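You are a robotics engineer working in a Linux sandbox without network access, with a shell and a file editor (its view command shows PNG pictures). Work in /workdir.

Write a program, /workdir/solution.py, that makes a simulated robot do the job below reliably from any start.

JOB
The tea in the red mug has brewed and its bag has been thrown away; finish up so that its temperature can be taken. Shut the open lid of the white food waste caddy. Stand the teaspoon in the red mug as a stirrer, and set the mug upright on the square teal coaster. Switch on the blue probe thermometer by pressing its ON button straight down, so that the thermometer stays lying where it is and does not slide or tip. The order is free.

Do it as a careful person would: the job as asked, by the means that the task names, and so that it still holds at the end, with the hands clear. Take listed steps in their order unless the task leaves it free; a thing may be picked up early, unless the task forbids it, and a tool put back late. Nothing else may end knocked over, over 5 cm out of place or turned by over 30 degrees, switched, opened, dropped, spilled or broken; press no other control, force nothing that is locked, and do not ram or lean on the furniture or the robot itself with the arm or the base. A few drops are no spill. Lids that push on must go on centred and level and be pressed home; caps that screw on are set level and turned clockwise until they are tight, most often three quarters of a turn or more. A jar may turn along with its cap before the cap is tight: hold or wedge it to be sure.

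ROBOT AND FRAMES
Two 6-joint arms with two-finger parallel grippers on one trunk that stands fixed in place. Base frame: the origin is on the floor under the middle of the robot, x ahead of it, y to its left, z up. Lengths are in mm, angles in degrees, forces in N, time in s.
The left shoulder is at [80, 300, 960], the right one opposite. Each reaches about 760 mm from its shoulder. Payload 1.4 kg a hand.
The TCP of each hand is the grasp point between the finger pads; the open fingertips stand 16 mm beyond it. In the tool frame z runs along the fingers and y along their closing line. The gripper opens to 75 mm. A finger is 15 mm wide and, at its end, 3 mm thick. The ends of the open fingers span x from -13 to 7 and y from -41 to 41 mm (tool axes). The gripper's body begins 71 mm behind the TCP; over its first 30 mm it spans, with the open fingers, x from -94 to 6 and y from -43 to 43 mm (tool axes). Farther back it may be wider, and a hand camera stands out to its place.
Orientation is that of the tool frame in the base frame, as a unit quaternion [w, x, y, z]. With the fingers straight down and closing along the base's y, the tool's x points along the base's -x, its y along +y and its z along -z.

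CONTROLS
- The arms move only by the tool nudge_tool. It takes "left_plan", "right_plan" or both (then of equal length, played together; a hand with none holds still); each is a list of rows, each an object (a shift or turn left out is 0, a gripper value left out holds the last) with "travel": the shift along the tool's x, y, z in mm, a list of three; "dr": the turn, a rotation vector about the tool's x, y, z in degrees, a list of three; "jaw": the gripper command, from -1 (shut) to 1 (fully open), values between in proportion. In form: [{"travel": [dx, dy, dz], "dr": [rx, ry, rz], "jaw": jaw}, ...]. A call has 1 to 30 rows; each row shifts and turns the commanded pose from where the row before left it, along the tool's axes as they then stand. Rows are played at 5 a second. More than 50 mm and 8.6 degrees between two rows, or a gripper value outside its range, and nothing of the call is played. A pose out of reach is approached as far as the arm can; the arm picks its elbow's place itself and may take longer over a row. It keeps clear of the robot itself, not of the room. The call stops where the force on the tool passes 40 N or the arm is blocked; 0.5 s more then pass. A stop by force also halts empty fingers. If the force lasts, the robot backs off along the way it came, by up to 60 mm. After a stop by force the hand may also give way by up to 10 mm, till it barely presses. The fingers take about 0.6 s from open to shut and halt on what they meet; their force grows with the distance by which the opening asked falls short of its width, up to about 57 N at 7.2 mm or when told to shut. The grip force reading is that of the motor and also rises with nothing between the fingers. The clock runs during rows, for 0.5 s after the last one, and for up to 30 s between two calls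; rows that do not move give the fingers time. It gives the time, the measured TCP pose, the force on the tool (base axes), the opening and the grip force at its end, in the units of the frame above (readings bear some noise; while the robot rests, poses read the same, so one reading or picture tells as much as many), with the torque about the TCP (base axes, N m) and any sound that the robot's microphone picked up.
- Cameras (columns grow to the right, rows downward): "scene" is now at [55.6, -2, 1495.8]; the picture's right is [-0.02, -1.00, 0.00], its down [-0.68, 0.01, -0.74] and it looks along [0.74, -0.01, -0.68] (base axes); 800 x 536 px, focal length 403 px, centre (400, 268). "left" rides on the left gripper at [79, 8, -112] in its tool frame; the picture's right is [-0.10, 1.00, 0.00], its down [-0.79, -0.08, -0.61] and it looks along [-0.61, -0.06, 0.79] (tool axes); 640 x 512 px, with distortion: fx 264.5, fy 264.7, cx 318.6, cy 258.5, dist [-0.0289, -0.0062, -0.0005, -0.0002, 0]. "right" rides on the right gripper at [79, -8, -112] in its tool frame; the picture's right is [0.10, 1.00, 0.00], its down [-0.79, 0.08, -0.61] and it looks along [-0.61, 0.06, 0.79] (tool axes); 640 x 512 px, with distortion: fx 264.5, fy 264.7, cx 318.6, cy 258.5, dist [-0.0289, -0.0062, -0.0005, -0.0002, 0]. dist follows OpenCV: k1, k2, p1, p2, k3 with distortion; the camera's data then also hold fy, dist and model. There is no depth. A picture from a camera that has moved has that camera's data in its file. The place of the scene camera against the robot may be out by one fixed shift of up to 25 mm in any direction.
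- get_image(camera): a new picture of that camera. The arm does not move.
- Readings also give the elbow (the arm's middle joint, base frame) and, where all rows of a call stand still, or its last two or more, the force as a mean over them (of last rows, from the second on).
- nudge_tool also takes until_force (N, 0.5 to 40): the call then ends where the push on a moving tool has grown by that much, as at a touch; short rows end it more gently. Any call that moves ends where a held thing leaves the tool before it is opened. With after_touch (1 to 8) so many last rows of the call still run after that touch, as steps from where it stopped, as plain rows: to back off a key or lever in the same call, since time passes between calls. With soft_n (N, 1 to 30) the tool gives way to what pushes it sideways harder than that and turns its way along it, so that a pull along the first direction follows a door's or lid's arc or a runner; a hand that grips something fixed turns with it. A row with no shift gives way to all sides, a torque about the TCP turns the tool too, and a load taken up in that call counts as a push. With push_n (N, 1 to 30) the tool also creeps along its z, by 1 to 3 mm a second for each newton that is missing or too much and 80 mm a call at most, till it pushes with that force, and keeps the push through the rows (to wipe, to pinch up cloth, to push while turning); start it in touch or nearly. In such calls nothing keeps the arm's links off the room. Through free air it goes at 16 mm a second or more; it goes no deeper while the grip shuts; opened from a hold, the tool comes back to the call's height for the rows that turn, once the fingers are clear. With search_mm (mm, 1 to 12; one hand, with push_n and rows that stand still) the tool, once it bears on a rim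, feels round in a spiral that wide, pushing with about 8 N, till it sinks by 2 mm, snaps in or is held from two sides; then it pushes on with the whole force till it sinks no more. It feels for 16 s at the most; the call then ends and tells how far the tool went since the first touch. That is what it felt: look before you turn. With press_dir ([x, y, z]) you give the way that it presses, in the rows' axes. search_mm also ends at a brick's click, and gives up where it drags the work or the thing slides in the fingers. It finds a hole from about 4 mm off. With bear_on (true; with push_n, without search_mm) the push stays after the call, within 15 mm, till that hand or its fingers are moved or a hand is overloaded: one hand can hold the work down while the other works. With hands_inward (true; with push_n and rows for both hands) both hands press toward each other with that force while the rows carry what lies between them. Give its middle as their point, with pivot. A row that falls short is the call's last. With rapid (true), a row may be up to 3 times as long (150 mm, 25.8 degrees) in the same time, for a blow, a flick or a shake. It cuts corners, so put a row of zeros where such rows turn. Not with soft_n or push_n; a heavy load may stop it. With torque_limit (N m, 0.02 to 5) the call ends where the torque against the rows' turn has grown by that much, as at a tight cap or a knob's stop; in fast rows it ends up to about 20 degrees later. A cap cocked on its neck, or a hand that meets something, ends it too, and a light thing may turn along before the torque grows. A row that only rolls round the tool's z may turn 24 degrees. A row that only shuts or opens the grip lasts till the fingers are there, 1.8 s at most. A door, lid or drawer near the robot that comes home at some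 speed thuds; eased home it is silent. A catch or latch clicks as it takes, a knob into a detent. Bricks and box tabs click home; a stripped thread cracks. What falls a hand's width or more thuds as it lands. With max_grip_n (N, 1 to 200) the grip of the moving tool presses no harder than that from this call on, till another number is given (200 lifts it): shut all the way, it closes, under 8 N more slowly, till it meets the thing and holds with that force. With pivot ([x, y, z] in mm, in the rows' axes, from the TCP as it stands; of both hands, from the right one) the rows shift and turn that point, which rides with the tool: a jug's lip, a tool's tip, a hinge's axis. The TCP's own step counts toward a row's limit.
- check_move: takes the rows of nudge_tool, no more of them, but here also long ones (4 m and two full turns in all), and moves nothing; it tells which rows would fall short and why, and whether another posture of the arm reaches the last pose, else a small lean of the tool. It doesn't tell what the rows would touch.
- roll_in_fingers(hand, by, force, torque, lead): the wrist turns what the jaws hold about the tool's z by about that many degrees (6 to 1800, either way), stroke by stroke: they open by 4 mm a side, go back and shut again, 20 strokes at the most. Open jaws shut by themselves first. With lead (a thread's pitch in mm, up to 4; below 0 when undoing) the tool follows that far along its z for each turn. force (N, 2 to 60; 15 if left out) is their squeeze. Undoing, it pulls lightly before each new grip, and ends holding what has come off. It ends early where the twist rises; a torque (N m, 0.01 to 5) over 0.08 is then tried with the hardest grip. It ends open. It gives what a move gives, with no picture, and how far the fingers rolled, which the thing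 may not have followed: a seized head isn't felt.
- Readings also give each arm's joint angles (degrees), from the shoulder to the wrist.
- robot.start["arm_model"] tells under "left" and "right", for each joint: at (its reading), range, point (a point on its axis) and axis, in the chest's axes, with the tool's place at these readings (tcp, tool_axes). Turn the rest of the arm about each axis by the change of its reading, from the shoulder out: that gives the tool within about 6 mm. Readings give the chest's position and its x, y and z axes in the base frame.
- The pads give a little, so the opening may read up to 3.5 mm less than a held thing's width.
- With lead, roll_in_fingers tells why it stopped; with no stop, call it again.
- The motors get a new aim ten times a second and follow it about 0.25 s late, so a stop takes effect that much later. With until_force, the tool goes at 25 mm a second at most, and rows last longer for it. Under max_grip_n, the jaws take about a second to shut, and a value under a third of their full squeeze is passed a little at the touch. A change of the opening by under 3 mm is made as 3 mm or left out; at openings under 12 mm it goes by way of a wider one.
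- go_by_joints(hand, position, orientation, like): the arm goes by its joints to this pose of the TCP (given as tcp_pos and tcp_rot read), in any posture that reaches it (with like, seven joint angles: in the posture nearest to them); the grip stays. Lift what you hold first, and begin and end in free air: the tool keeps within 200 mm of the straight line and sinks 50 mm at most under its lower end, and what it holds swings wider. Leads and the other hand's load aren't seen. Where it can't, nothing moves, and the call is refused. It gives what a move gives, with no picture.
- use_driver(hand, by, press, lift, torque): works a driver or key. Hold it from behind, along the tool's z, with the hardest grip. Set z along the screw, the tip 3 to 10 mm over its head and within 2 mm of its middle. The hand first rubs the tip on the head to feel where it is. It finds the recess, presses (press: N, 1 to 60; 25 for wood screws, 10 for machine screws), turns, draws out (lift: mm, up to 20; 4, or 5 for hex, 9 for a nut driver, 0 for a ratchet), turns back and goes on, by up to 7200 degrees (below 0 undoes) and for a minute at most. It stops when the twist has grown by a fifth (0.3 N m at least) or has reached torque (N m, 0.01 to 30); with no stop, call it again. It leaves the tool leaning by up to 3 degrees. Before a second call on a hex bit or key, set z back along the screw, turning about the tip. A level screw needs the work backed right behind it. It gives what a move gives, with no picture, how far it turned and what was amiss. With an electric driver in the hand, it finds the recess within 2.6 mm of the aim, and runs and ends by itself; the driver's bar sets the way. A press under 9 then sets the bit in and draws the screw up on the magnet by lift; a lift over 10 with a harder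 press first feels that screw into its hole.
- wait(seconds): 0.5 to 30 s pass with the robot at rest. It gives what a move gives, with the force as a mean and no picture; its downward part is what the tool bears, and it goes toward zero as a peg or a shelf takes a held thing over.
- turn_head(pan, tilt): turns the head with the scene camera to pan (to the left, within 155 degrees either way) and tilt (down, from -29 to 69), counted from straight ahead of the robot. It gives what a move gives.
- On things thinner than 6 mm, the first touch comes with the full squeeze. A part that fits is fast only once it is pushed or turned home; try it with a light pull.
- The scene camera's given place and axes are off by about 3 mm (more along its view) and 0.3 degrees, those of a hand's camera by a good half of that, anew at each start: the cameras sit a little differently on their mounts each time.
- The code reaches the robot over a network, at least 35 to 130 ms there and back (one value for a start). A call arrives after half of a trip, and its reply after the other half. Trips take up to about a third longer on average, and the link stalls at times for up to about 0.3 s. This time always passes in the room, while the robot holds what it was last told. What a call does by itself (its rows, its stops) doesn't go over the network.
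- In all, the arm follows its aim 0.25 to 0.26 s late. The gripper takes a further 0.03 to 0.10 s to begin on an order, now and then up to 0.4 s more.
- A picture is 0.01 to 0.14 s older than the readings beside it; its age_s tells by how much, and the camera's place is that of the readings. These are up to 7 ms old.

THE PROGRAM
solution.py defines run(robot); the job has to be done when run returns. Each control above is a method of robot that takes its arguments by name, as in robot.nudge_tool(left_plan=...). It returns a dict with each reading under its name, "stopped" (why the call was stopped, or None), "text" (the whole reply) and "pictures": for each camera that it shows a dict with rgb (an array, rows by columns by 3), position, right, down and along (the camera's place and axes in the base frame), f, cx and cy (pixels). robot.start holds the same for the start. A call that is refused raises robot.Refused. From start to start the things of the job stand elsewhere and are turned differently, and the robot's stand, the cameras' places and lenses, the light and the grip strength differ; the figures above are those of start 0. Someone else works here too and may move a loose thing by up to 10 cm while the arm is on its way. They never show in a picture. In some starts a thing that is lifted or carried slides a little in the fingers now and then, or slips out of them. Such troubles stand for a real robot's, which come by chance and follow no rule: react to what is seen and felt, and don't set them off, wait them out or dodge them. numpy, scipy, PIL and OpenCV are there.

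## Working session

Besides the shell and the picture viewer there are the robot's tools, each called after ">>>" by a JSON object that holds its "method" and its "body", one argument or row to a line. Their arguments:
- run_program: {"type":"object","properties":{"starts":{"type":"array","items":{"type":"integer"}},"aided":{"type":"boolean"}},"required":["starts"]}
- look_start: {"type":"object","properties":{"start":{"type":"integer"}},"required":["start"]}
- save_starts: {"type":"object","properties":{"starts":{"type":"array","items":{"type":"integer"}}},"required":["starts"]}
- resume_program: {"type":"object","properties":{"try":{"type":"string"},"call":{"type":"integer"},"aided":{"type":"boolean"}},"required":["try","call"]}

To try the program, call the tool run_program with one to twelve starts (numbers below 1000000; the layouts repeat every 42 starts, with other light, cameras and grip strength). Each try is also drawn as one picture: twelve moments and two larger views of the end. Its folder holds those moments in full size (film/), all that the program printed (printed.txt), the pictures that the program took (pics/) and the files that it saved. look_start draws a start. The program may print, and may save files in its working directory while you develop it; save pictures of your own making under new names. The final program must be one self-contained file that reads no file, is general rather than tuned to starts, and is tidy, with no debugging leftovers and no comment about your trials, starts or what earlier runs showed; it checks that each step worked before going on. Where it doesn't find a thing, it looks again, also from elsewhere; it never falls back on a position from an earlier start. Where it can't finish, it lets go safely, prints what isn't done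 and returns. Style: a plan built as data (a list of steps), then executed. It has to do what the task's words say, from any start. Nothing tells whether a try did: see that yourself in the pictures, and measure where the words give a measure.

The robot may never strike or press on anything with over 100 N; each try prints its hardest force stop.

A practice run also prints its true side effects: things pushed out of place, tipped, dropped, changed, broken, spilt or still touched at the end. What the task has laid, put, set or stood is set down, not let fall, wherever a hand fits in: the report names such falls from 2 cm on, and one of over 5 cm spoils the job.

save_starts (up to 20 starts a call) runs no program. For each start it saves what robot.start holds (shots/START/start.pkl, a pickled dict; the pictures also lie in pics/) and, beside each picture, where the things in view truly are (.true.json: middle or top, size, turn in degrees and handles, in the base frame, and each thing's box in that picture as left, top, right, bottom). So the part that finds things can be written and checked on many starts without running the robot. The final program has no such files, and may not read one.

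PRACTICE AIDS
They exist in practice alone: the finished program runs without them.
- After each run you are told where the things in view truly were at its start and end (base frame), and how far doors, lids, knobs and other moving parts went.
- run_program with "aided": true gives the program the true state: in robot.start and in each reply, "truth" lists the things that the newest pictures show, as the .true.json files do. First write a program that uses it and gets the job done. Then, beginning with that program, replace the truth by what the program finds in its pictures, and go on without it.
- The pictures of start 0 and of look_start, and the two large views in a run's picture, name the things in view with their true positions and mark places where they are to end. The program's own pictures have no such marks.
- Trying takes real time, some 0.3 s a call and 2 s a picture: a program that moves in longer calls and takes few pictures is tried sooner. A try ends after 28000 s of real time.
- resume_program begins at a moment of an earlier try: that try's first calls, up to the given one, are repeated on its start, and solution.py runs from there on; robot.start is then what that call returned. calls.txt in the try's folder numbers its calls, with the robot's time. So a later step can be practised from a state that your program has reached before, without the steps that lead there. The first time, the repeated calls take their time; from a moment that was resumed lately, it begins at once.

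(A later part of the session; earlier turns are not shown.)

```bash
cd /workdir && cat src/80_handling.py && cat src/60_plan.py
```

```text
# ---------------------------------------------------------------- picking and placing

# The tool's pose and its way out are in the thing's axes. A grasp that doesn't lift only slides the thing along.
Grasp = namedtuple("Grasp", "tool way_out opening cost lifts")
# How a thing is handled: the force that bears it, the press on the worktop while the fingers shut,
# its height in carrying, and how far it may shift and turn in the fingers.
Handling = namedtuple("Handling", "grasps weight press height play")
# The entry leads from the place to where the thing comes in from. A final move ends at a goal.
Move = namedtuple("Move", "hand grasp place entry final")


def mug_handling():
    """The mug is pinched by its wall, from over the rim, or along the upper bar of its handle."""
    grasps = []
    for pitch, short in ((30, 0), (40, 0), (50, 0), (58, 0), (66, 0), (66, 1), (73, 1)):
        slope = np.tan(np.radians(pitch))
        depth = min((35 - 5 * short) / slope, 28)
        past, aside = (-4, 29) if short else (min(depth * slope / 2, 10), 34)
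        for heading, side in zip(*grid(range(0, 360, 15), (-90, 90))):
            rot, ahead = aimed(heading, pitch), along(heading)
            tip = aside * along(heading + side) + past * ahead + (MUG_HEIGHT - depth) * UP
            if abs(wrap(heading + side)) > 45:
                grasps.append(Grasp(Pose(tip - fingertip(rot), rot), (depth + 24) * UP - 24 * ahead, 32 + 4 * short,
                                    ((pitch - 45) / 20) ** 2 + 3 * short, pitch < 60))
    for pitch, height in ((52, 66), (59, 68), (66, 71), (72, 72)):
        rot = aimed(180, pitch)
        grasps.append(Grasp(Pose(vectors(45, 0, height) - 16 * rot[:, 2], rot), -50 * rot[:, 2], 40,
                            2 + abs(pitch - 66) / 14, True))
    return Handling(grasps, MUG_WEIGHT, 0.0, 18, [6, 6, 5, 4, 4, 10])


def spoon_handling():
    """The spoon is pinched by the edges of its handle; only its raised neck allows the fingers a cant."""
    grasps = []
    for spot, cant in [(-46, 0), (-30, 0), (-8, 0)] + [(6, cant) for cant in (-32, -22, -12, 12, 22, 32)]:
        for heading, pitch in zip(*grid((0, 180), (-35, -28, -20, -10, 0, 10, 20, 30, 40))):
            rot = turn(0, cant) @ aimed(heading, pitch)
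            grasps.append(Grasp(Pose(vectors(spot, 0, 0) - fingertip(rot), rot), -32 * rot[:, 2], 30 - abs(cant) / 4,
                                (pitch / 35) ** 2 + (cant / 11) ** 2, True))
    return Handling(grasps, 0.0, 2.5, 28, [6, 1, 4, 2, 6, 2])


def resting_places(kitchen, thing, count=1400):
    """A sample of poses on the free middle of the worktop, where a thing can be put down for a new grip."""
    depth, across, yaw = kitchen.dice.random((3, count))
    places = lying(kitchen.front + 35 + 250 * depth ** 1.6, 420 * across - 210, 360 * yaw)
    inside = (places.carry(thing.balls[:, :3])[..., 0] - thing.balls[:, 3]).min(axis=1) > kitchen.front + 22
    inside &= places.pos[:, 1] < kitchen.things["caddy"].pose.pos[1] + 90
    return places.pick(inside & (kitchen.room_for(thing, places) > 28))


def grasp_costs(kitchen, thing, grasps, places, entries, spare=0):
    """The cost of each hand's grasps (columns) at each place (rows); an entry is where the thing comes in from."""
    places = Pose(places.pos[:, None], places.rot[:, None])
    tools = places @ joined([grasp.tool for grasp in grasps])
    ways_out = apply(places.rot, [grasp.way_out for grasp in grasps])
    ways_in = entries[:, None] * np.array([[grasp.lifts] for grasp in grasps])
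    options = dict(spare=spare, opening=grasps[0].opening, touching=["worktop"], but=[thing.name])
    return np.hstack([sum(kitchen.strain(hand, tools + shift, **options) for shift in (0, ways_out, ways_in))
                      + [grasp.cost for grasp in grasps] for hand in kitchen.hands])


def choices(kitchen, thing, handling, goals, entries, drawbacks):
    """Places to take a thing to: the goals, then ever more resting places that lead on to one in two moves at most.

    With them come their entries, the cost of the whole way for each grasp, and whether they are the goals."""
    grasps, lift = handling.grasps, handling.height * UP
    lifts = np.tile([grasp.lifts for grasp in grasps], 2)
    here = grasp_costs(kitchen, thing, grasps, joined([thing.pose]), lift[None])[0]
    here += [5 * kitchen.fumbled.count((hand, *grasp.tool.pos)) for hand in kitchen.hands for grasp in grasps]
    here += kitchen.setbacks * kitchen.dice.random(len(here))
    there = np.where(lifts, grasp_costs(kitchen, thing, grasps, goals, entries) + np.c_[drawbacks], np.inf)
    yield goals, entries, here + there, True
    rests, between = goals.pick([]), there[:0]
    for spare in (8, 8, 8, 4, 0):
        more = resting_places(kitchen, thing)
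        rests = joined([rests, more])
        between = np.vstack([between, grasp_costs(kitchen, thing, grasps, more, 0 * more.pos + lift, spare)])
        onward, left = np.where(lifts, between, np.inf), np.full(len(between), np.inf)
        for _ in range(2):
            by_grasp = np.vstack([there, onward + left[:, None]]).min(axis=0)
            left = (onward + by_grasp).min(axis=1) + 8
        distance = apart(rests, thing.pose)[:, None] / np.where(lifts, 200, 30)
        yield rests, 0 * rests.pos + lift, here + between + left[:, None] + distance, False


def first_move(kitchen, thing, handling, goals, entries, drawbacks=0.0):
    """The first of up to three moves that get a thing to one of the goals."""
    count, lift = len(handling.grasps), handling.height * UP
    for places, entries, totals, final in choices(kitchen, thing, handling, goals, entries, drawbacks):
        for row, column in zip(*np.unravel_index(np.argsort(totals, axis=None)[:40], totals.shape)):
            hand, grasp, place = kitchen.hands[column // count], handling.grasps[column % count], places.pick(row)
            entry, start = entries[row] * grasp.lifts, thing.pose + lift * grasp.lifts
            if np.isfinite(totals[row, column]) and (place.tilt > 40 or kitchen.level_way(
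                    hand, (thing, grasp.tool.undone()), start, place + entry, grasp.lifts) is not None):
                return Move(hand, grasp, place, entry, final)
    raise Trouble(f"no grasp takes the {thing.name} where it has to go")


def check_hold(hand, handling):
    """Makes sure that the thing is still in the fingers, and measures how it sits there."""
    thing, hold = hand.load
    thing.pose = hand.pose() @ hold
    if hand.opening < 2.5:
        hand.slipped = True
        raise Trouble(f"the {thing.name} slipped out of the fingers")
    view = hand.look()
    if contour(view, thing).share < 0.5:
        return

    def fit(swing, slide, reaches=(20, 14, 9, 6, 3, 2)):
        guess = thing.at(hand.pose() @ Pose(vectors(slide, 0, 0), turn(1, swing)) @ hold)
        return snap(view, guess, [], handling.play, reaches, Pose(hand.pose().pos, guess.pose.rot))

    def merit(fix):
        slide = thing.pose.undone() @ fix.pose
        return fix.support - (norm(slide.pos) + norm(to_vector(slide.rot))) / 130

    fix = max(fit(0, 0, (6, 4, 3, 2)), *map(fit, *grid((0, -12, 12, -24, 24), (0, -10, 10))), key=merit)
    if fix.support > LEAST_SUPPORT:
        thing.pose = fix.pose
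        hand.load = thing, hand.pose().undone() @ fix.pose


def allow_for_slide(hand, grasp, places):
    """Makes up for the thing's turn in the fingers only so far as the arm then still reaches the places."""
    thing, hold = hand.load
    slide = to_vector(grasp.tool.rot @ hold.rot)
    holds = [Pose(hold.pos, grasp.tool.rot.T @ from_vector(share * slide)) for share in (1, 0.75, 0.5, 0.25, 0)]
    hand.load = thing, max(holds, key=lambda one: min(0.0, *hand.linkage.slack(hand.angles(places @ one.undone()))))


def bear(hand, handling, grasp):
    """Takes over the held thing's weight, or part of it for sliding."""
    hand.exert(handling.weight * UP * (1 if grasp.lifts else 0.45), rows=4)


def pick_up(kitchen, hand, thing, handling, grasp):
    hand.set_jaws(grasp.opening)
    hover = thing.pose @ (grasp.tool + grasp.way_out)
    kitchen.reach(hand, hover)
    hand.settle(hover, within=3)
    kitchen.track(hand, thing.name)
    tool, hand.way_out = thing.pose @ grasp.tool, apply(thing.pose.rot, grasp.way_out)
    near = tool + (0.2 if handling.press else 0.75) * hand.way_out
    hand.go(near, step=6)
    hand.settle(near)
    hand.go(tool, step=5)
    if handling.press:
        hand.exert(-handling.press * UP)
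        # The fingertips stand on the worktop now, which tells the hand's true height.
        hand.offset = hand.offset + (hand.pose().pos - tool.pos) * UP
    elif hand.settle(tool, within=2, tries=3) > 7:
        raise Trouble(f"the fingers do not get around the {thing.name}")
    if not 3 < hand.set_jaws(0) < 17:
        hand.set_jaws(grasp.opening)
        kitchen.fumbled.append((hand, *grasp.tool.pos))
        raise Trouble(f"the fingers did not get hold of the {thing.name}")
    hand.load = thing, grasp.tool.undone()
    bear(hand, handling, grasp)
    if grasp.lifts:
        hand.go(tool + handling.height * UP, step=5)
        hand.settle(tool + handling.height * UP, within=3, tries=3)
    check_hold(hand, handling)


def bring(kitchen, hand, pose, lifted):
    """Takes the held thing to a pose."""
    start = hand.pose() @ hand.load[1]
    if max(start.tilt, pose.tilt) > 40:
        return kitchen.travel(hand, pose @ hand.load[1].undone())
    for margin in (14, 10, 6):
        way = kitchen.level_way(hand, hand.load, start, pose, lifted, margin)
        if way is not None:
            return hand.follow(way)
    raise Trouble(f"no free way to carry the {hand.load[0].name}")


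def set_down(hand, place, entry, grasp):
    """Lowers the held thing until it is borne, opens and backs out."""
    allow_for_slide(hand, grasp, joined([place, place + entry]))
    tool = place @ hand.load[1].undone()
    hand.go(tool + entry, step=6)
    hand.settle(tool + entry, within=2, tries=3)
    hand.go(tool + -2 * UP, step=5)
    hand.exert(np.zeros(3), rows=4)
    let_go(hand, grasp.opening, apply(place.rot, grasp.way_out) + 0.4 * entry)


def let_go(hand, opening, way_out):
    thing, hold = hand.load
    thing.pose, hand.load, hand.slipped, hand.way_out = hand.pose() @ hold, None, False, way_out
    hand.set_jaws(opening)
    hand.leave()
    if thing.pose.tilt < 40:
        thing.pose = lying(*thing.pose.pos[:2], thing.pose.yaw)


def make_move(kitchen, thing, handling, move, target):
    """Takes a thing to its place. If something goes wrong on the way, it is put back."""
    hand, grasp, place, entry, final = move
    if final:
        planned = target.pose
        kitchen.confirm(hand, target.name)
        place += target.pose.pos - planned.pos
    origin, aimed_at, lift = thing.pose, target.pose, handling.height * UP * grasp.lifts
    try:
        pick_up(kitchen, hand, thing, handling, grasp)
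        allow_for_slide(hand, grasp, joined([hand.pose() @ grasp.tool.undone(), place + entry]))
        bring(kitchen, hand, place + entry, grasp.lifts)
        check_hold(hand, handling)
        kitchen.glance(kitchen.scene(), [target.name])
        if final and target.pose is not aimed_at:
            raise Trouble(f"the {target.name} is not where it was")
    except Trouble:
        if hand.load and not hand.slipped:
            bear(hand, handling, grasp)
            bring(kitchen, hand, origin + lift, grasp.lifts)
            set_down(hand, origin, lift, grasp)
        raise
    set_down(hand, place, entry, grasp)


# ---------------------------------------------------------------- keeping clear

def curve(controls, share):
    """Points on cubic curves, given by four control points each."""
    rest = 1 - share
    return np.hstack([rest ** 3, 3 * rest ** 2 * share, 3 * rest * share ** 2, share ** 3]) @ controls


def detours(start, end, spread, dice):
    """Batches of control points from start to end: the straight way first, then ever wider bends."""
    line = start + np.linspace(0, 1, 4)[:, None] * (end - start)
    yield line[None]
    for scale in (0.4, 1.0, 1.0, 1.6, 2.2):
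        bend = dice.normal(size=(120, 1, len(start))) + 0.6 * dice.normal(size=(120, 4, len(start)))
        yield line + scale * bend * spread * np.array([0, 1, 1, 0])[:, None]


class Space:
    """What stands in the arms' way, and ways around it."""

    def __init__(self):
        makers = make_mug, make_caddy, make_lid, make_coaster, make_thermometer, make_spoon
        self.things = {thing.name: thing for thing in (make() for make in makers)}
        self.room, self.front = [], None
        self.dice = np.random.default_rng(0)

    def known(self, but=()):
        return [t for t in self.things.values() if t.pose is not None and t.name not in but]

    def room_for(self, thing, poses, but=()):
        """The gap that a thing would leave to the other things, in each of its poses."""
        middles = poses.carry(thing.balls[:, :3])
        gaps = [(other.gap(middles) - thing.balls[:, 3]).min(axis=-1) for other in self.known([thing.name, *but])]
        return np.min(gaps + [np.full(middles.shape[:-2], 200.0)], axis=0)

    def clearance(self, hand, angles, opening=None, touching=(), but=(), load=None):
        """The gap that an arm and its load leave, at each set of angles; the fingers may be touching things.

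        The other arm's corner counts as an obstacle, and so does the arm's upright axis, where it would swing about."""
        middles, radii = hand.balls(angles, hand.opening if opening is None else opening)
        off_axis = norm((hand.linkage.joints(angles)[..., 3:, :] - hand.linkage.base)[..., :2])
        gaps = [np.maximum(middles[..., 0] - 380, middles[..., 1] * hand.sign + 300) - radii, off_axis - 110]
        if load or hand.load:
            thing, hold = load or hand.load
            but, poses = [thing.name, *but], hand.pose(angles) @ hold
            gaps.append(self.room_for(thing, poses, touching)[..., None])
            if "worktop" not in touching:
                gaps.append(poses.carry(thing.balls[:, :3])[..., 2] - thing.balls[:, 3] - WORKTOP)
        for thing in self.known(but) + self.room:
            first = FINGER_BALLS if thing.name in touching else 0
            gaps.append(thing.gap(middles[..., first:, :]) - radii[first:])
        return np.concatenate(gaps, axis=-1).min(axis=-1)

    def strain(self, hand, tools, spare=0, **options):
        """How awkward each pose of the tool is; infinite where the arm cannot take it with millimetres to spare."""
        angles = hand.angles(tools)
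        slack = hand.linkage.slack(angles) - spare / 2
        gap = np.zeros(slack.shape)
        gap[slack > 2] = self.clearance(hand, angles[slack > 2], **options) - spare / 2
        return np.where(gap > 5, 3 / np.maximum(slack, 2) + 8 / np.maximum(gap, 5), np.inf)

    def tightness(self, hand, paths, margin, **options):
        """By how much each path of joint angles comes too near to things; its ends may be near."""
        gaps, places = self.clearance(hand, paths, **options), hand.pose(paths).pos
        allowed = [gaps[:, [i]] - 4 + 0.1 * norm(places - places[:, [i]]) for i in (0, -1)]
        return (np.minimum(np.minimum(*allowed), margin) - gaps).max(axis=1)

    def travel(self, hand, goal, margin=25):
        """Takes an arm through free air to a pose."""
        share, end = np.linspace(0, 1, 30)[:, None], hand.angles(goal)
        if hand.linkage.slack(end) < -2:
            raise Trouble(f"a pose is out of the {hand.side} arm's reach")
        for controls in detours(hand.here, end, np.array([20, 20, 30, 30, 20, 25]), self.dice):
            controls[:, 1:3] = hand.linkage.within_limits(controls[:, 1:3])
            paths = curve(controls, share)
            length = norm(np.diff(hand.pose(paths).pos, axis=1)).sum(axis=1)
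            sweep = np.abs(np.diff(paths, axis=1)).max(axis=2).sum(axis=1)
            cost = np.where(self.tightness(hand, paths, margin) <= 0, length / 24 + sweep / 4.5, np.inf)
            best = cost.argmin()
            if np.isfinite(cost[best]):
                hand.follow(curve(controls[best], eased(max(length[best] / 24, sweep[best] / 4.5))))
                return hand.reckon()
        raise Trouble(f"no free way for the {hand.side} arm")

    def level_way(self, hand, load, start, end, lifted, margin=14):
        """Joint angles, a row each, that take a load upright and low between two poses; None if there is no way.

        The way leads around things if it can, and else in an arch over the flat ones."""
        def arm_at(controls, share):
            x, y, z, yaw = np.moveaxis(curve(controls, share), -1, 0)
            return hand.angles(lying(x, y, yaw, z) @ load[1].undone())

        share, turned = np.linspace(0, 1, 24)[:, None], wrap(end.yaw - start.yaw)
        for arch, twist in zip(*grid([0, 30] if lifted else [0], [turned, turned - 360 * np.sign(turned)])):
            ends = np.r_[start.pos, start.yaw], np.r_[end.pos, start.yaw + twist]
            for controls in detours(*ends, [50, 50, 0, 12], self.dice):
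                controls[:, 1:3, 2] += arch
                paths, places = arm_at(controls, share), curve(controls, share)
                slack = hand.linkage.slack(paths)
                fits = slack.min(axis=1) > min(slack[0, 0], slack[0, -1], 2) - 3
                fits &= places[..., 0].min(axis=1) > min(self.front + 60, start.pos[0], end.pos[0]) - 1
                fits[fits] = self.tightness(hand, paths[fits], margin, opening=10, load=load,
                                            touching=["worktop", "coaster"] if lifted else ["worktop"]) <= 0
                if fits.any():
                    rows = np.where(fits, norm(np.diff(places * [1, 1, 1, 3], axis=1)).sum(axis=1) / 12, np.inf)
                    return arm_at(controls[rows.argmin()], eased(rows.min() + 1))
        return None

    def vantage(self, hands, points, distance, steep=55, avoid=()):
        """The hand and the tool's pose that best show some points, from another side than the places to avoid."""
        middle, best = points.mean(axis=0), (np.inf, None, None)
        for hand in hands:
            swing, pitch, roll, away = grid(range(-60, 61, 15), range(-10, 95, 10), range(-60, 61, 30),
                                            distance * np.array([0.85, 1, 1.2, 1.45, 1.8]))
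            rot = aimed(bearing(middle - hand.linkage.base) + swing, pitch, roll)
            sight = apply(rot, [-0.2, 0, 0.98])
            eye = middle - away[:, None] * sight
            tool = Pose(eye - apply(rot, hand.mount.pos), rot)
            angles = hand.angles(tool)
            local = (points - eye[:, None]) @ (rot @ hand.mount.rot)
            across, down = local[..., 0] / local[..., 2], local[..., 1] / local[..., 2]
            cost = 6 * ((np.abs(across) > 1) | (down < -0.88) | (down > -0.17)).mean(axis=1)
            cost += away / distance + np.abs(np.degrees(np.arcsin(-sight[:, 2])) - steep) / 30
            cost += (np.abs(swing) + np.abs(roll)) / 150 + 0.2 * (hand.sign * middle[1] < 0)
            for place in avoid:
                cost += 5 * np.maximum(1 - np.abs(wrap(bearing(eye - middle) - bearing(place - middle))) / 50, 0)
            usable = np.flatnonzero(hand.linkage.slack(angles) > 6)
            usable = usable[self.clearance(hand, angles[usable]) > 35]
            line = middle + np.linspace(0.3, 1, 8)[:, None] * (eye[usable, None] - middle)
            for thing in self.known():
                cost[usable] += 3 * (thing.gap(line).min(axis=1) < 15) * (thing.gap(middle) > 5)
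            if len(usable) and cost[usable].min() < best[0]:
                best = cost[usable].min(), hand, tool.pick(usable[cost[usable].argmin()])
        if best[1] is None:
            raise Trouble("no place to look from")
        return best[1:]
```

```bash
cd /workdir && cat src/50_hand.py && cat src/40_see.py
```

```text
# ---------------------------------------------------------------- one arm

STIFFNESS = np.array([80.0, 80.0, 80.0, 10.0, 10.0, 10.0])
FRICTION = np.array([0.2, 0.55, 0.4, 0.3, 0.3, 0.28])
FINGER_BALLS = 10
# Balls around an arm: the link, the percentage of its length, the way out of its back, and the radius.
ARM_BALLS = np.array([[0, 40, 0, 50], [0, 70, 0, 50], [1, 0, 0, 55], [1, 10, 50, 58], [1, 32, 40, 48], [1, 55, 27, 44],
                      [1, 78, 13, 44], [2, 0, 0, 52], [2, 100, 0, 45], [2, 95, 45, 45], [2, 95, 73, 45]])


def gripper_outline(opening):
    """Convex pieces of the gripper, as corner points in the tool's axes."""
    half = opening / 2
    finger = np.array([[7, 0, 16], [-13, 0, 16], [7, 4, 16], [-13, 4, 16], [7, 0, -30], [7, 12, -30],
                       [-8, 0, -71], [-8, 28, -71], [-80, 0, -71], [-80, 28, -71]], float) + [0, half, 0]
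    reach = max(48, half + 28)
    return [finger, finger * [1, -1, 1], box([-94, -reach, -90], [-2, reach, -68]),
            box([-80, -45, -200], [-8, 45, -90])]


def fingertip(rot):
    """The way from the TCP to the lowest point of the fingertips, for tool axes."""
    tips = Pose(np.zeros(3), rot).carry([[7, 0, 14], [2, 0, 16], [-5, 0, 15]])
    return np.take_along_axis(tips, tips[..., 2:].argmin(axis=-2)[..., None], axis=-2)[..., 0, :]


class Hand:
    """One arm. Its poses are the read ones, turned by the joints' measured zero errors."""

    def __init__(self, robot, side):
        self.robot, self.side = robot, side
        self.sign = 1 if side == "left" else -1
        self.linkage = Linkage(robot.start["arm_model"][side], np.array(robot.start["chest position"]))
        self.errors, self.offset, self.heard = np.zeros(6), np.zeros(3), ""
        self.take(robot.start)
        self.mount = self.pose().undone() @ View(robot.start["pictures"][side]).pose
        self.aim, self.drag, self.force, self.adrift = self.here, np.zeros(6), np.zeros(3), False
        self.load, self.slipped, self.way_out, self.other = None, False, None, None

    def take(self, reply):
        """Keeps a reply's readings."""
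        w, x, y, z = reply[f"{self.side}_tcp_rot"]
        read = Pose(np.array(reply[f"{self.side}_tcp_pos"]), Rotation.from_quat([x, y, z, w]).as_matrix())
        self.here, self.opening = self.linkage.angles(read), reply[f"{self.side}_grip_width"]
        self.heard += str(reply.get("heard", ""))

    def pose(self, angles=None):
        """The tool's true pose, now or at the given joint angles."""
        return self.linkage.pose((self.here if angles is None else angles) + self.errors) + -self.offset

    def angles(self, pose):
        return self.linkage.angles(pose + self.offset) - self.errors

    def balls(self, angles, opening):
        """Middles and radii of balls that cover the fingers, the hand with its camera, and the arm."""
        finger = np.array([[1, 2, 8, 9], [-3, 4, -12, 14], [-10, 7, -34, 20], [-22, 10, -55, 26], [-58, 10, -58, 20]])
        finger = finger + [0, opening / 2, 0, 0]
        body = [[-18, 26, -86, 25], [-18, -26, -86, 25], [-72, 26, -86, 32], [-72, -26, -86, 32], [-50, 0, -125, 46],
                [86, self.mount.pos[1], -121, 23], [52, 0, -126, 16], [18, 0, -132, 16]]
        tool, joints = np.vstack([finger, finger * [1, -1, 1, 1], body]), self.linkage.joints(angles)
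        link, share, outward, radii = ARM_BALLS.T
        start, run = joints[..., link, :], np.diff(joints, axis=-2)[..., link, :]
        back = np.cross(unit(run), along(angles[..., [0]] + 90))
        arm = start + share[:, None] / 100 * run + outward[:, None] * back
        return np.concatenate([self.pose(angles).carry(tool[:, :3]), arm], axis=-2), np.r_[tool[:, 3], radii]

    def calibrate(self, sightings):
        """Fits the zero errors to pairs of joint angles and the tool's axes seen there; gives the misfit."""
        angles, seen = (np.array(part) for part in zip(*sightings))
        joints, spread = [0, 3, 4, 5], np.array([0.7, 2.0, 2.0, 5.0])

        def misses(x):
            rot = self.linkage.pose(angles + np.bincount(joints, x, 6)).rot
            return np.r_[to_vector(rot @ inverse(seen)).ravel(), 0.2 * x / spread]

        fit = least_squares(misses, np.zeros(4), loss="soft_l1", f_scale=0.3)
        self.errors = np.bincount(joints, fit.x, 6)
        # The read place is about right in the middle of the workspace.
        middle = self.linkage.angles(Pose(np.array([480, 200 * self.sign, 950]), aimed(-15 * self.sign, 20)))
        self.offset = self.linkage.pose(middle + self.errors).pos - self.linkage.pose(middle).pos
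        return np.sort(norm(fit.fun[:-4].reshape(-1, 3)))

    def look(self):
        """A picture from this hand's camera, with its pose corrected and the gripper masked."""
        view = View(self.robot.get_image(camera=self.side)["pictures"][self.side])
        self.here = self.linkage.angles(view.pose @ self.mount.undone())
        view.pose = self.pose() @ self.mount
        for piece in gripper_outline(self.opening):
            view.hide(self.pose().carry(piece), margin=4)
        return view

    def give(self, angles, force):
        """How far the soft joints' aim must lead them for the tool to exert a force, or to bear its load."""
        point = self.load[1].pos if self.load and force[2] > 0 else np.zeros(3)
        return np.degrees(apply(self.linkage.levers(angles, point), force) / STIFFNESS)

    def halt(self, reply):
        """A stop resets the aims of both arms to about where they stand."""
        self.take(reply)
        self.aim, self.force, self.adrift = self.here, np.zeros(3), True

    def reckon(self):
        """Regains the aim after a stop: at the end of a free move it leads the joints by their friction."""
        if self.adrift and not self.load:
            self.aim, self.adrift = self.here + self.drag, False

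    def send(self, rows):
        for i in range(0, len(rows), 30):
            try:
                reply = self.robot.nudge_tool(**{f"{self.side}_plan": rows[i:i + 30]})
                why = reply["stopped"] or next((key for key in reply if "as far as" in key), None)
            except self.robot.Refused as refusal:
                reply, why = self.robot.wait(seconds=0.5), refusal
            self.take(reply)
            if why:
                self.halt(reply)
                self.other.halt(reply)
                self.slipped = self.load is not None and "left the tool" in str(why)
                raise Trouble(f"the {self.side} arm was stopped ({why})")

    def play(self, aims):
        """Sends joint aims as rows."""
        aims = self.linkage.within_limits(aims)
        pos, rot = self.linkage.pose(np.vstack([self.aim, aims]))
        rows = []
        for i in range(len(aims)):
            shift, twist, axes = pos[i + 1] - pos[i], to_vector(rot[i].T @ rot[i + 1]), rot[i]
            count = int(max(norm(shift) / 48, norm(twist) / 8.4)) + 1
            for _ in range(count):
                rows.append({"travel": (axes.T @ shift / count).tolist(), "dr": (twist / count).tolist()})
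                axes = axes @ from_vector(twist / count)
        self.aim = aims[-1]
        self.send(rows + [{"travel": [0, 0, 0]}])

    def follow(self, path, force=None, trim=False):
        """Goes through joint angles, a row each, leading the joints by their friction and load.

        A lead beyond friction fades on the way, unless the move is a small trim."""
        force = self.force if force is None else force
        lead = self.aim - self.here - self.give(self.here, self.force)
        drag = np.clip(lead, -FRICTION, FRICTION)
        rest, last, aims = lead - drag, self.here, []
        for i, angles in enumerate(path):
            share = (i + 1) / len(path)
            drag = drag + (0.6 if trim else 1) * (np.clip(drag + 4 * (angles - last), -FRICTION, FRICTION) - drag)
            give = self.give(angles, self.force + share * (force - self.force))
            aims.append(angles + give + drag + rest * (1 if trim else 1 - share))
            last = angles
        self.force, self.drag = force, drag
        self.play(np.array(aims))

    def go(self, pose, step=20.0, force=None):
        """Goes straight to a pose."""
        path = self.angles(straight(self.pose(), pose, step))
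        if self.linkage.slack(path[-1]) < -3:
            raise Trouble(f"a pose is out of the {self.side} arm's reach")
        self.follow(path, force)

    def settle(self, pose, within=1.2, tries=5):
        """Takes out what the soft joints left between the tool and a pose; gives what remains."""
        for _ in range(tries):
            now = self.pose()
            if max(norm(pose.pos - now.pos), norm(to_vector(pose.rot @ now.rot.T))) < within:
                break
            self.follow([self.here + 0.8 * (self.angles(pose) - self.here)], trim=True)
        return norm(pose.pos - self.pose().pos)

    def exert(self, force, rows=2):
        """Changes the force that the tool exerts where it stands."""
        change, self.force = self.give(self.here, force) - self.give(self.here, self.force), force
        self.play(self.aim + np.outer(np.arange(1, rows + 1) / rows, change))

    def set_jaws(self, opening):
        if abs(opening - self.opening) > 2:
            self.send([{"jaw": opening / 37.5 - 1}] * 3)
        return self.opening

    def leave(self):
        """Stops pressing and backs out of the thing that it works at."""
        way, self.way_out = self.way_out, None
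        if way is not None:
            if self.force.any():
                self.exert(np.zeros(3), rows=3)
            self.follow(self.angles(straight(self.pose(), self.pose() + way, 8)))


# ---------------------------------------------------------------- finding things in pictures

# How a colour stands out: weights of red, green and blue, scaled so that a clear edge gives a contrast of 1.
TINTS = {"red": [4, -2, -2], "teal": [-7, 3.5, 3.5], "blue": [-7, 0, 7], "green": [-13, 29, -16]}
# Ranges of hue and the least saturation, to find patches worth a closer look, with the height of their middle.
PATCHES = {"mug": (-16, 14, 0.5, 46), "coaster": (150, 192, 0.3, 6), "thermometer": (190, 225, 0.25, 12),
           "caddy": (58, 125, 0.13, 197)}
# The turns to try at a likely place, and how far to search around it.
HUNTS = {"mug": (range(-180, 180, 12), 24), "coaster": (range(-45, 45, 10), 24), "spoon": ((-6, 0, 6), 4),
         "thermometer": (range(-180, 180, 10), 24), "caddy": (range(-20, 21, 10), 48)}
# The share of its outline that a picture has to bear out for a thing to count as seen.
LEAST_SUPPORT = 0.58

Contour = namedtuple("Contour", "points pixels normals tints leeway share")
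Fix = namedtuple("Fix", "pose support")


def contour(view, thing, others=(), spacing=3.0):
    """Points at which a thing's colours should end in a picture, with the outward normals there."""
    points, ahead, colours = [], [], []
    for part in thing.parts:
        edges = part.outline(thing.pose.local(view.pose.pos)).reshape(-1, 2, 3)
        ends = view.project(thing.pose.carry(edges))
        length = np.minimum(norm(ends[:, 1] - ends[:, 0]), 500)
        at = np.arange(spacing / 2, length.sum(), spacing)
        i = np.searchsorted(np.cumsum(length), at)
        way = edges[i, 0] - edges[i, 1]
        points.append(edges[i, 1] + way * ((np.cumsum(length)[i] - at) / length[i])[:, None])
        ahead.append(points[-1] + 0.1 * unit(way))
        colours += [part.colour] * len(at)
    points, colours = np.vstack(points), np.array(colours, str)
    pixels = view.project(thing.pose.carry(points))
    normals = unit(view.project(thing.pose.carry(np.vstack(ahead))) - pixels)[:, ::-1] * [1, -1]
    rays = view.rays(pixels + np.array([-2.2, -0.7, 0.7, 2.2])[:, None, None] * normals)
    parts = [(t.pose, part) for t in (thing, *others) for part in t.parts]
    runs = [part.hit(pose.local(view.pose.pos), rays @ pose.rot) for pose, part in parts]
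    nearest = np.argmin(runs + [np.full(rays.shape[:2], 1e6)], axis=0)
    across = np.array([part.colour for _, part in parts] + [""])[nearest]
    outward = across[1] == colours
    normals, across = np.where(outward[:, None], normals, -normals), np.where(outward, across, across[::-1])
    tints = np.array([TINTS.get(a, -np.array(TINTS.get(b, [0, 0, 0]))) for a, b in across[1:3].T]).reshape(-1, 3)
    narrow = (np.isin(across[1:3], list(TINTS)) & (across[1:3] != across[::3])).any(axis=0)
    clean = (across[1] == colours) & (across[2] != colours) & ~narrow & (colours != "covered")
    keep = clean & view.shows(pixels - 3 * normals) & view.shows(pixels + 3 * normals)
    leeway = np.maximum(1.5, 1.8 * view.focal[0] / norm(thing.pose.carry(points) - view.pose.pos))[:, None]
    return Contour(points[keep], pixels[keep], normals[keep], tints[keep].astype(np.float32), leeway[keep],
                   keep.sum() / max(clean.sum(), 1))


def contrast(view, pixels, line, reach):
    """How much the picture changes across a contour, in the sense that its colours call for; 1 is a clear edge."""
    inner, outer = (view.colours(pixels + side * reach * line.normals) for side in (-1, 1))
    level = inner.sum(-1) + 30, outer.sum(-1) + 30
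    tinted = ((inner - outer) * line.tints).sum(-1) / np.minimum(np.maximum(*level), 1.5 * np.minimum(*level) + 60)
    return np.where(line.tints.any(-1), tinted, np.abs(np.log((inner + 10) / (outer + 10))).max(axis=-1) / 0.33)


def clarity(view, pixels, line):
    """From 0 to 1, how clearly the picture has an edge at each point of a contour; mere texture doesn't count."""
    def step(offsets):
        ratio = (view.colours(pixels + offsets) + 10) / (view.colours(pixels - offsets) + 10)
        return np.abs(np.log(ratio)).max(axis=-1)

    plain = (step(line.leeway * line.normals) - step(line.leeway * line.normals[:, ::-1] * [1, -1])) / 0.16
    glossy = np.minimum(plain, contrast(view, pixels, line, 2.5 * line.leeway))
    tinted = np.maximum(contrast(view, pixels, line, line.leeway), glossy)
    return np.clip(np.where(line.tints.any(-1), tinted, plain), 0, 1)


def search(view, thing, others, turns, span, step, heights=(0,)):
    """Tries a thing at places and turns around its pose, and gives it in the best."""
    shifts = vectors(*grid(*[np.arange(-span, span + 0.1, step)] * 2, heights))
    size = step * view.focal[0] / norm(thing.pose.pos - view.pose.pos)
    best = -np.inf, thing.pose
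    for angle in turns:
        pose = Pose(thing.pose.pos, turn(2, angle) @ thing.pose.rot)
        line = contour(view, thing.at(pose), others, max(2.5, size))
        pixels = view.project(pose.carry(line.points) + shifts[:, None])
        value = np.clip(contrast(view, pixels, line, max(1.5, 0.7 * size)), -0.2, 1) - 0.4
        score = (value * view.shows(pixels)).sum(axis=1) - 0.004 * abs(angle) - 0.002 * norm(shifts)
        if score.max() > best[0]:
            best = score.max(), pose + shifts[score.argmax()]
    return thing.at(best[1])


def snap(view, thing, others, spread, reaches=(7, 4, 3, 2), pivot=None):
    """Fits a thing's contour to the picture's edges.

    Spread tells how far it may shift and turn, in its own axes or those of a pivot."""
    def moved(x):
        return pivot @ Pose(x[..., :3], from_vector(x[..., 3:])) @ pivot.undone() @ thing.pose

    pivot = pivot or thing.pose
    x, firmness = np.zeros(6), np.diag(1.0 / np.square(spread))
    for reach in reaches:
        line = contour(view, thing.at(moved(x)), others)
        if len(line.points) < 8:
            return Fix(thing.pose, 0.0)
        offsets = np.arange(-reach, reach + 0.1, 0.25)[:, None]
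        inner, outer = (view.colours(line.pixels + (offsets[..., None] + side) * line.normals) for side in (-0.8, 0.8))
        slope = np.where(line.tints.any(-1), ((inner - outer) * line.tints).sum(-1), np.abs(inner - outer).sum(-1))
        found = offsets[(slope * np.exp(-0.5 * (offsets / reach) ** 2)).argmax(axis=0)]
        edge = line.pixels + found * line.normals
        trust = clarity(view, edge, line) * (np.abs(found[:, 0]) < reach)
        for _ in range(4):
            pixels = view.project(moved(x + 0.1 * np.eye(7, 6, -1)).carry(line.points))
            miss = ((pixels - edge) * line.normals).sum(-1)
            slopes, weight = (miss[1:] - miss[0]) / 0.1, 0.4 * trust / (1 + (miss[0] / (0.3 * reach)) ** 2)
            x = x - np.linalg.solve((slopes * weight) @ slopes.T + firmness, (slopes * weight) @ miss[0] + firmness @ x)
    return Fix(moved(x), clarity(view, pixels[0], line).mean() * min(1.0, 0.4 + 1.5 * line.share))


def plainness(view, spoon):
    """The share of a spoon's length along which the ground is alike on both its sides."""
    x = np.linspace(-70, 70, 20)
    sides = vectors(x, np.where(x > 20, 21, 13) * np.array([[1], [-1]]), 0)
    pixels = view.project(spoon.carry(sides))
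    light = np.log(view.colours(pixels).sum(axis=-1) + 30)
    return np.mean((np.abs(light[0] - light[1]) < 0.45) | ~view.shows(pixels).all(axis=0))


def patch_seeds(view, thing):
    """Places on the worktop that lie under patches of the thing's colour."""
    low, high, saturation, height = PATCHES[thing.name]
    hue, strength, light = np.moveaxis(cv2.cvtColor(view.smooth, cv2.COLOR_RGB2HSV), -1, 0)
    mask = (np.abs(wrap(hue - (low + high) / 2)) < (high - low) / 2) & (strength > saturation) & (light > 35)
    mask = cv2.morphologyEx(mask.astype(np.uint8) * view.clear, cv2.MORPH_CLOSE, np.ones((3, 3)))
    _, _, stats, middles = cv2.connectedComponentsWithStats(cv2.morphologyEx(mask, cv2.MORPH_OPEN, np.ones((3, 3))))
    places = view.on_level(middles[1:], WORKTOP + height)
    area = stats[1:, cv2.CC_STAT_AREA] * (view.pose.local(places)[:, 2] / view.focal[0]) ** 2
    likely = (area > 500) & (area < 20000) & in_bounds(places)
    back = 55 if thing.name == "caddy" else 0
    return [lying(x + back, y, 0) for x, y, _ in places[likely][np.argsort(-area[likely])[:5]]]


def in_bounds(places):
    """Whether places lie in the part of the worktop that the work could be on."""
    return (places[..., 0] > 300) & (places[..., 0] < 900) & (np.abs(places[..., 1]) < 620)


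def spoon_seeds(view, spoon, others, count=10):
    """Poses in which the spoon's outline runs along edges of the worktop as seen from above."""
    cell = 2.0
    x, y = np.meshgrid(np.arange(300, 860, cell), np.arange(-480, 480, cell), indexing="ij")
    pixels = view.project(vectors(x, y, WORKTOP + 5))
    free = view.masked([other.pose.carry(part.points) for other in others for part in other.parts], margin=2)
    shown = cv2.erode(free.shows(pixels).astype(np.uint8), np.ones((3, 3)))
    light = np.log(view.colours(pixels) + 10)
    slope = ((cv2.Sobel(light, cv2.CV_32F, 0, 1) + 1j * cv2.Sobel(light, cv2.CV_32F, 1, 0)) ** 2).mean(axis=-1)
    edges = (shown * slope / (np.abs(slope) + 0.25)).astype(np.complex64)
    above = copy.copy(view)
    above.pose = Pose(np.array([0, 0, WORKTOP + view.focal[0]]), turn(0, 180))
    above.clear = np.ones_like(view.clear)
    line = contour(above, spoon.at(lying(0, 0, 0)), spacing=2)
    yaws, scores = np.arange(0, 360, 4), []
    for yaw in yaws:
        kernel = np.zeros((75, 75), np.complex64)
        cells = np.round(apply(turn(2, yaw), line.points)[:, :2] / cell).astype(int) + 37
        np.add.at(kernel, tuple(cells.T), np.exp(2j * np.radians(yaw - bearing(line.normals))))
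        scores.append(sum(cv2.filter2D(part(edges).copy(), -1, part(kernel).copy()) for part in (np.real, np.imag)))
    best, seeds = np.max(scores, axis=0) * (x < 790), []
    for _ in range(count):
        i, j = np.unravel_index(best.argmax(), best.shape)
        seeds.append(lying(x[i, j], y[i, j], yaws[np.argmax([score[i, j] for score in scores])]))
        best[max(i - 12, 0):i + 13, max(j - 12, 0):j + 13] = -np.inf
    return seeds


def front_edge(view):
    """The x of the worktop's front edge, where the dark top ends above the pale doors."""
    x, y = np.meshgrid(np.arange(250, 560, 2.0), np.arange(-260, 260, 4.0), indexing="ij")
    pixels = view.project(vectors(x, y, WORKTOP - 30))
    light, shown = np.log(view.colours(pixels).sum(axis=-1) + 30), view.shows(pixels)
    drop = np.clip(light[:-6] - light[6:], -0.6, 0.6) * shown[:-6] * shown[6:]
    return x[drop.sum(axis=1).argmax() + 3, 0]


def refine(view, thing, others, turns, span):
    """The best fit of a thing that stands on the worktop within a span of its pose."""
    thing = search(view, thing, others, turns, span, span / 4)
    again = turns if thing.name == "mug" else (-6, -3, 0, 3, 6)
    thing = search(view, thing, others, again, 6, 2, heights=(-6, 0, 6))
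    return snap(view, thing, others, [30, 30, 5, 0.3, 0.3, 10])


def hunt(view, thing, others):
    """Fits of a thing at each likely place in a picture."""
    seeds = spoon_seeds(view, thing, others) if thing.name == "spoon" else patch_seeds(view, thing)
    fits = [refine(view, thing.at(seed), others, *HUNTS[thing.name]) for seed in seeds]
    return [Fix(pose, support * (plainness(view, pose) if thing.name == "spoon" else 1)) for pose, support in fits]


def best_fit(fits):
    return max(fits, key=lambda fix: fix.support, default=Fix(None, 0.0))


def lid_opening(view, lid, caddy):
    """The angle at which a caddy's lid stands."""
    guesses = [lid.at(caddy.pose @ lid_pose(angle)) for angle in range(0, 81, 4)]
    fix = best_fit(snap(view, guess, [caddy], [0.7, 0.7, 0.7, 0.1, 10, 0.1], (5, 3, 2)) for guess in guesses)
    return to_vector(caddy.pose.rot.T @ fix.pose.rot)[1], fix.support


def handle_scores(view, mug, others, yaws):
    """How much a picture speaks for a mug's handle pointing in each of some directions."""
    scores = []
    for yaw in yaws:
        line = contour(view, mug.at(Pose(mug.pose.pos, turn(2, yaw))), others)
        scores.append((clarity(view, line.pixels, line) - 0.5) @ (norm(line.points[:, :2]) > 42))
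    return np.array(scores)


def stirrer_support(view, spoon, mug):
    """How well a picture bears out a spoon that stands in the mug with its flat side toward the camera."""
    mouth, view, fits = view.masked([mug.carry(disc(35, MUG_HEIGHT))]), copy.copy(view), []
    wall = view.masked([mug.carry(np.vstack([disc(39, 0), disc(39, MUG_HEIGHT)]))])
    view.clear = np.where(mouth.clear, wall.clear, view.clear)
    for side, aside, lean in zip(*grid((0, 180), range(-54, 55, 9), (10, 19, 28, 37))):
        heading = bearing(mug.local(view.pose.pos)) + side + aside
        rot = turn(2, heading) @ turn(1, 90 + lean)
        at_rim = [SPOON_TIP[0] - (MUG_HEIGHT - MUG_FLOOR) / np.cos(np.radians(lean)), 0, 4]
        pose = mug @ Pose(33 * along(heading) + MUG_HEIGHT * UP - rot @ at_rim, rot)
        fits.append(snap(view, spoon.at(pose), [], [3, 3, 2, 3, 3, 4], (4, 2)))
    return best_fit(fits).support


def covered_lining(view, mug):
    """Square millimetres of a mug's mouth in which something stands before its plain lining, above the tea."""
    x, y = grid(*[np.arange(-30, 31, 1.5)] * 2)
    mouth, eye = vectors(x, y, MUG_HEIGHT), mug.local(view.pose.pos)
    on_tea = norm((mouth + (mouth - eye) * 38 / max(eye[2] - MUG_HEIGHT, 1))[:, :2]) < 35
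    pixels = view.project(mug.carry(mouth))
    keep = (np.hypot(x, y) < 30) & ~on_tea & view.shows(pixels)
    if keep.sum() < 300 or unit(eye - MUG_HEIGHT * UP)[2] < 0.25:
        return 0.0
    light, shading = np.log(view.colours(pixels[keep]) + 10), vectors(1, x, y, x * x, x * y, y * y)[keep]
    miss = np.abs(light - np.median(light, axis=0)).max(axis=1)
    for _ in range(3):
        plain = miss <= np.percentile(miss, 75)
        miss = np.abs(light - shading @ np.linalg.lstsq(shading[plain], light[plain], rcond=None)[0]).max(axis=1)
    return 1.5 ** 2 * (miss > 0.3).sum()
```

```bash
cd /workdir && cat dev/sub.py && ls runs | tail -30 && sed -n 1,209p src/10_geom.py | sed -n 110,209p
```

```text
def sub(p,*pairs):
    s=open('/workdir/'+p).read()
    for a,b in zip(pairs[::2],pairs[1::2]):
        assert s.count(a)==1,(p,a,s.count(a))
        s=s.replace(a,b)
    open('/workdir/'+p,'w').write(s)
034_start34
034_start35
034_start36
034_start37
034_start38
034_start39
034_start40
034_start41
036_start118
036_start160
036_start34
036_start37
036_start38
036_start76
036_start78
036_start80
037_start4202
037_start4207
037_start4211
037_start4219
037_start4221
037_start4222
037_start4229
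037_start4232
037_start4234
037_start4237
037_start4238
037_start4240
038_start4211
038_start4219
        return self.pos[..., None, :] + np.asarray(points, float) @ inverse(self.rot)

    def local(self, points):
        return (points - self.pos) @ self.rot

    @property
    def yaw(self):
        return bearing(self.rot[..., 0])

    @property
    def tilt(self):
        return np.degrees(np.arccos(np.clip(self.rot[..., 2, 2], -1, 1)))


def lying(x, y, yaw, height=WORKTOP):
    return Pose(vectors(x, y, height, yaw)[..., :3], turn(2, yaw))


def joined(poses):
    return Pose(np.concatenate([p.pos.reshape(-1, 3) for p in poses]),
                np.concatenate([p.rot.reshape(-1, 3, 3) for p in poses]))


def eased(count):
    """Shares of a move, a row each, for it to start and end gently."""
    share = np.arange(1, int(count) + 2)[:, None] / (int(count) + 1)
    return 0.4 * share + 0.6 * share ** 2 * (3 - 2 * share)


def straight(start, end, step):
    """The poses along a straight move; step is a row's mean length."""
    shift, twist = end.pos - start.pos, to_vector(end.rot @ start.rot.T)
    share = eased(max(norm(shift) / step, norm(twist) / min(5.5, 0.4 * step)))
    return Pose(start.pos + share * shift, from_vector(share * twist) @ start.rot)


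class Linkage:
    """One arm's kinematics. Its angles are heading, shoulder, elbow, wrist pitch, yaw and roll."""

    def __init__(self, model, chest):
        joints = [i for i, (low, high) in enumerate(model["range"]) if high > low]
        point = np.array(model["point"])[joints] + chest
        axis = np.array(model["axis"])[joints]
        tool = Pose(np.array(model["tcp"]) + chest, np.array(model["tool_axes"]).T)
        wrist = point[5] + axis[5] * (axis[5] @ (point[4] - point[5]))
        self.base = np.array([point[0, 0], point[0, 1], point[1, 2]])
        self.shoulder = norm(point[1] - self.base)
        self.links = norm(np.diff([point[1], point[2], point[3], wrist], axis=0))
        self.tool = -tool.local(wrist)
        sense = np.sign([axis[0, 2], 1, 1, 1, axis[4] @ tool.rot[:, 0], axis[5] @ tool.rot[:, 2]])
        play = np.array(model["range"])[joints] - np.array(model["at"])[joints, None]
        self.limits = np.sort(self.angles(tool)[:, None] + sense[:, None] * play)
        self.limits[2, 0] = 10.0

    def joints(self, angles):
        """The places of the shoulder, the elbow and the two wrist joints."""
        lean = np.radians(np.cumsum(angles[..., 1:4], axis=-1))
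        out = along(angles[..., 0])
        places = [self.base + self.shoulder * out]
        for i, length in enumerate(self.links):
            places.append(places[-1] + length * (np.sin(lean[..., i, None]) * out + np.cos(lean[..., i, None]) * UP))
        return np.stack(places, axis=-2)

    def pose(self, angles):
        rot = (turn(2, angles[..., 0]) @ turn(1, angles[..., 1:4].sum(axis=-1))
               @ turn(0, angles[..., 4]) @ turn(2, angles[..., 5]))
        return Pose(self.joints(angles)[..., 3, :] + apply(rot, self.tool), rot)

    def angles(self, pose):
        """The angles for a pose; out of reach, the elbow's is negative."""
        wrist = pose.pos - apply(pose.rot, self.tool) - self.base
        heading = bearing(wrist)
        m = turn(2, -heading) @ pose.rot
        lean = np.arctan2(m[..., 0, 2], m[..., 2, 2])
        lean = np.where(lean < -0.5, lean + 2 * np.pi, lean)
        upper, fore, short = self.links
        out = norm(wrist[..., :2]) - self.shoulder - short * np.sin(lean)
        up = wrist[..., 2] - short * np.cos(lean)
        cosine = (out ** 2 + up ** 2 - upper ** 2 - fore ** 2) / (2 * upper * fore)
        elbow = np.arccos(np.clip(cosine, -1, 1)) - np.sqrt(2 * np.maximum(cosine - 1, 0))
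        shoulder = np.arctan2(out, up) - np.arctan2(fore * np.sin(elbow), upper + fore * np.cos(elbow))
        rest = [shoulder, elbow, lean - shoulder - elbow,
                -np.arcsin(np.clip(m[..., 1, 2], -1, 1)), np.arctan2(m[..., 1, 0], m[..., 1, 1])]
        return vectors(heading, *np.degrees(rest))

    def levers(self, angles, point):
        """Metres that a point of the tool moves for a radian of each joint, one row a joint."""
        places = self.pose(angles + 0.01 * np.eye(7, 6, -1)).carry([point])[:, 0]
        return (places[1:] - places[0]) / np.radians(10.0)

    def slack(self, angles):
        """Degrees left to the nearest joint limit; two millimetres of reach count as a degree."""
        below, bend = angles - self.limits[:, 0], np.radians(angles[..., 2])
        below[..., 2] = 33 * bend * np.abs(bend) - 1
        return np.minimum(below, self.limits[:, 1] - angles).min(axis=-1)

    def within_limits(self, angles):
        """The nearest angles that the arm can take; a stretched arm keeps pointing the same way."""
        low, high = self.limits.T + [[0.5], [-0.5]]
        return np.clip(angles + np.maximum(low[2] - angles[..., [2]], 0) * [0, -0.5, 1, -0.5, 0, 0], low, high)
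```

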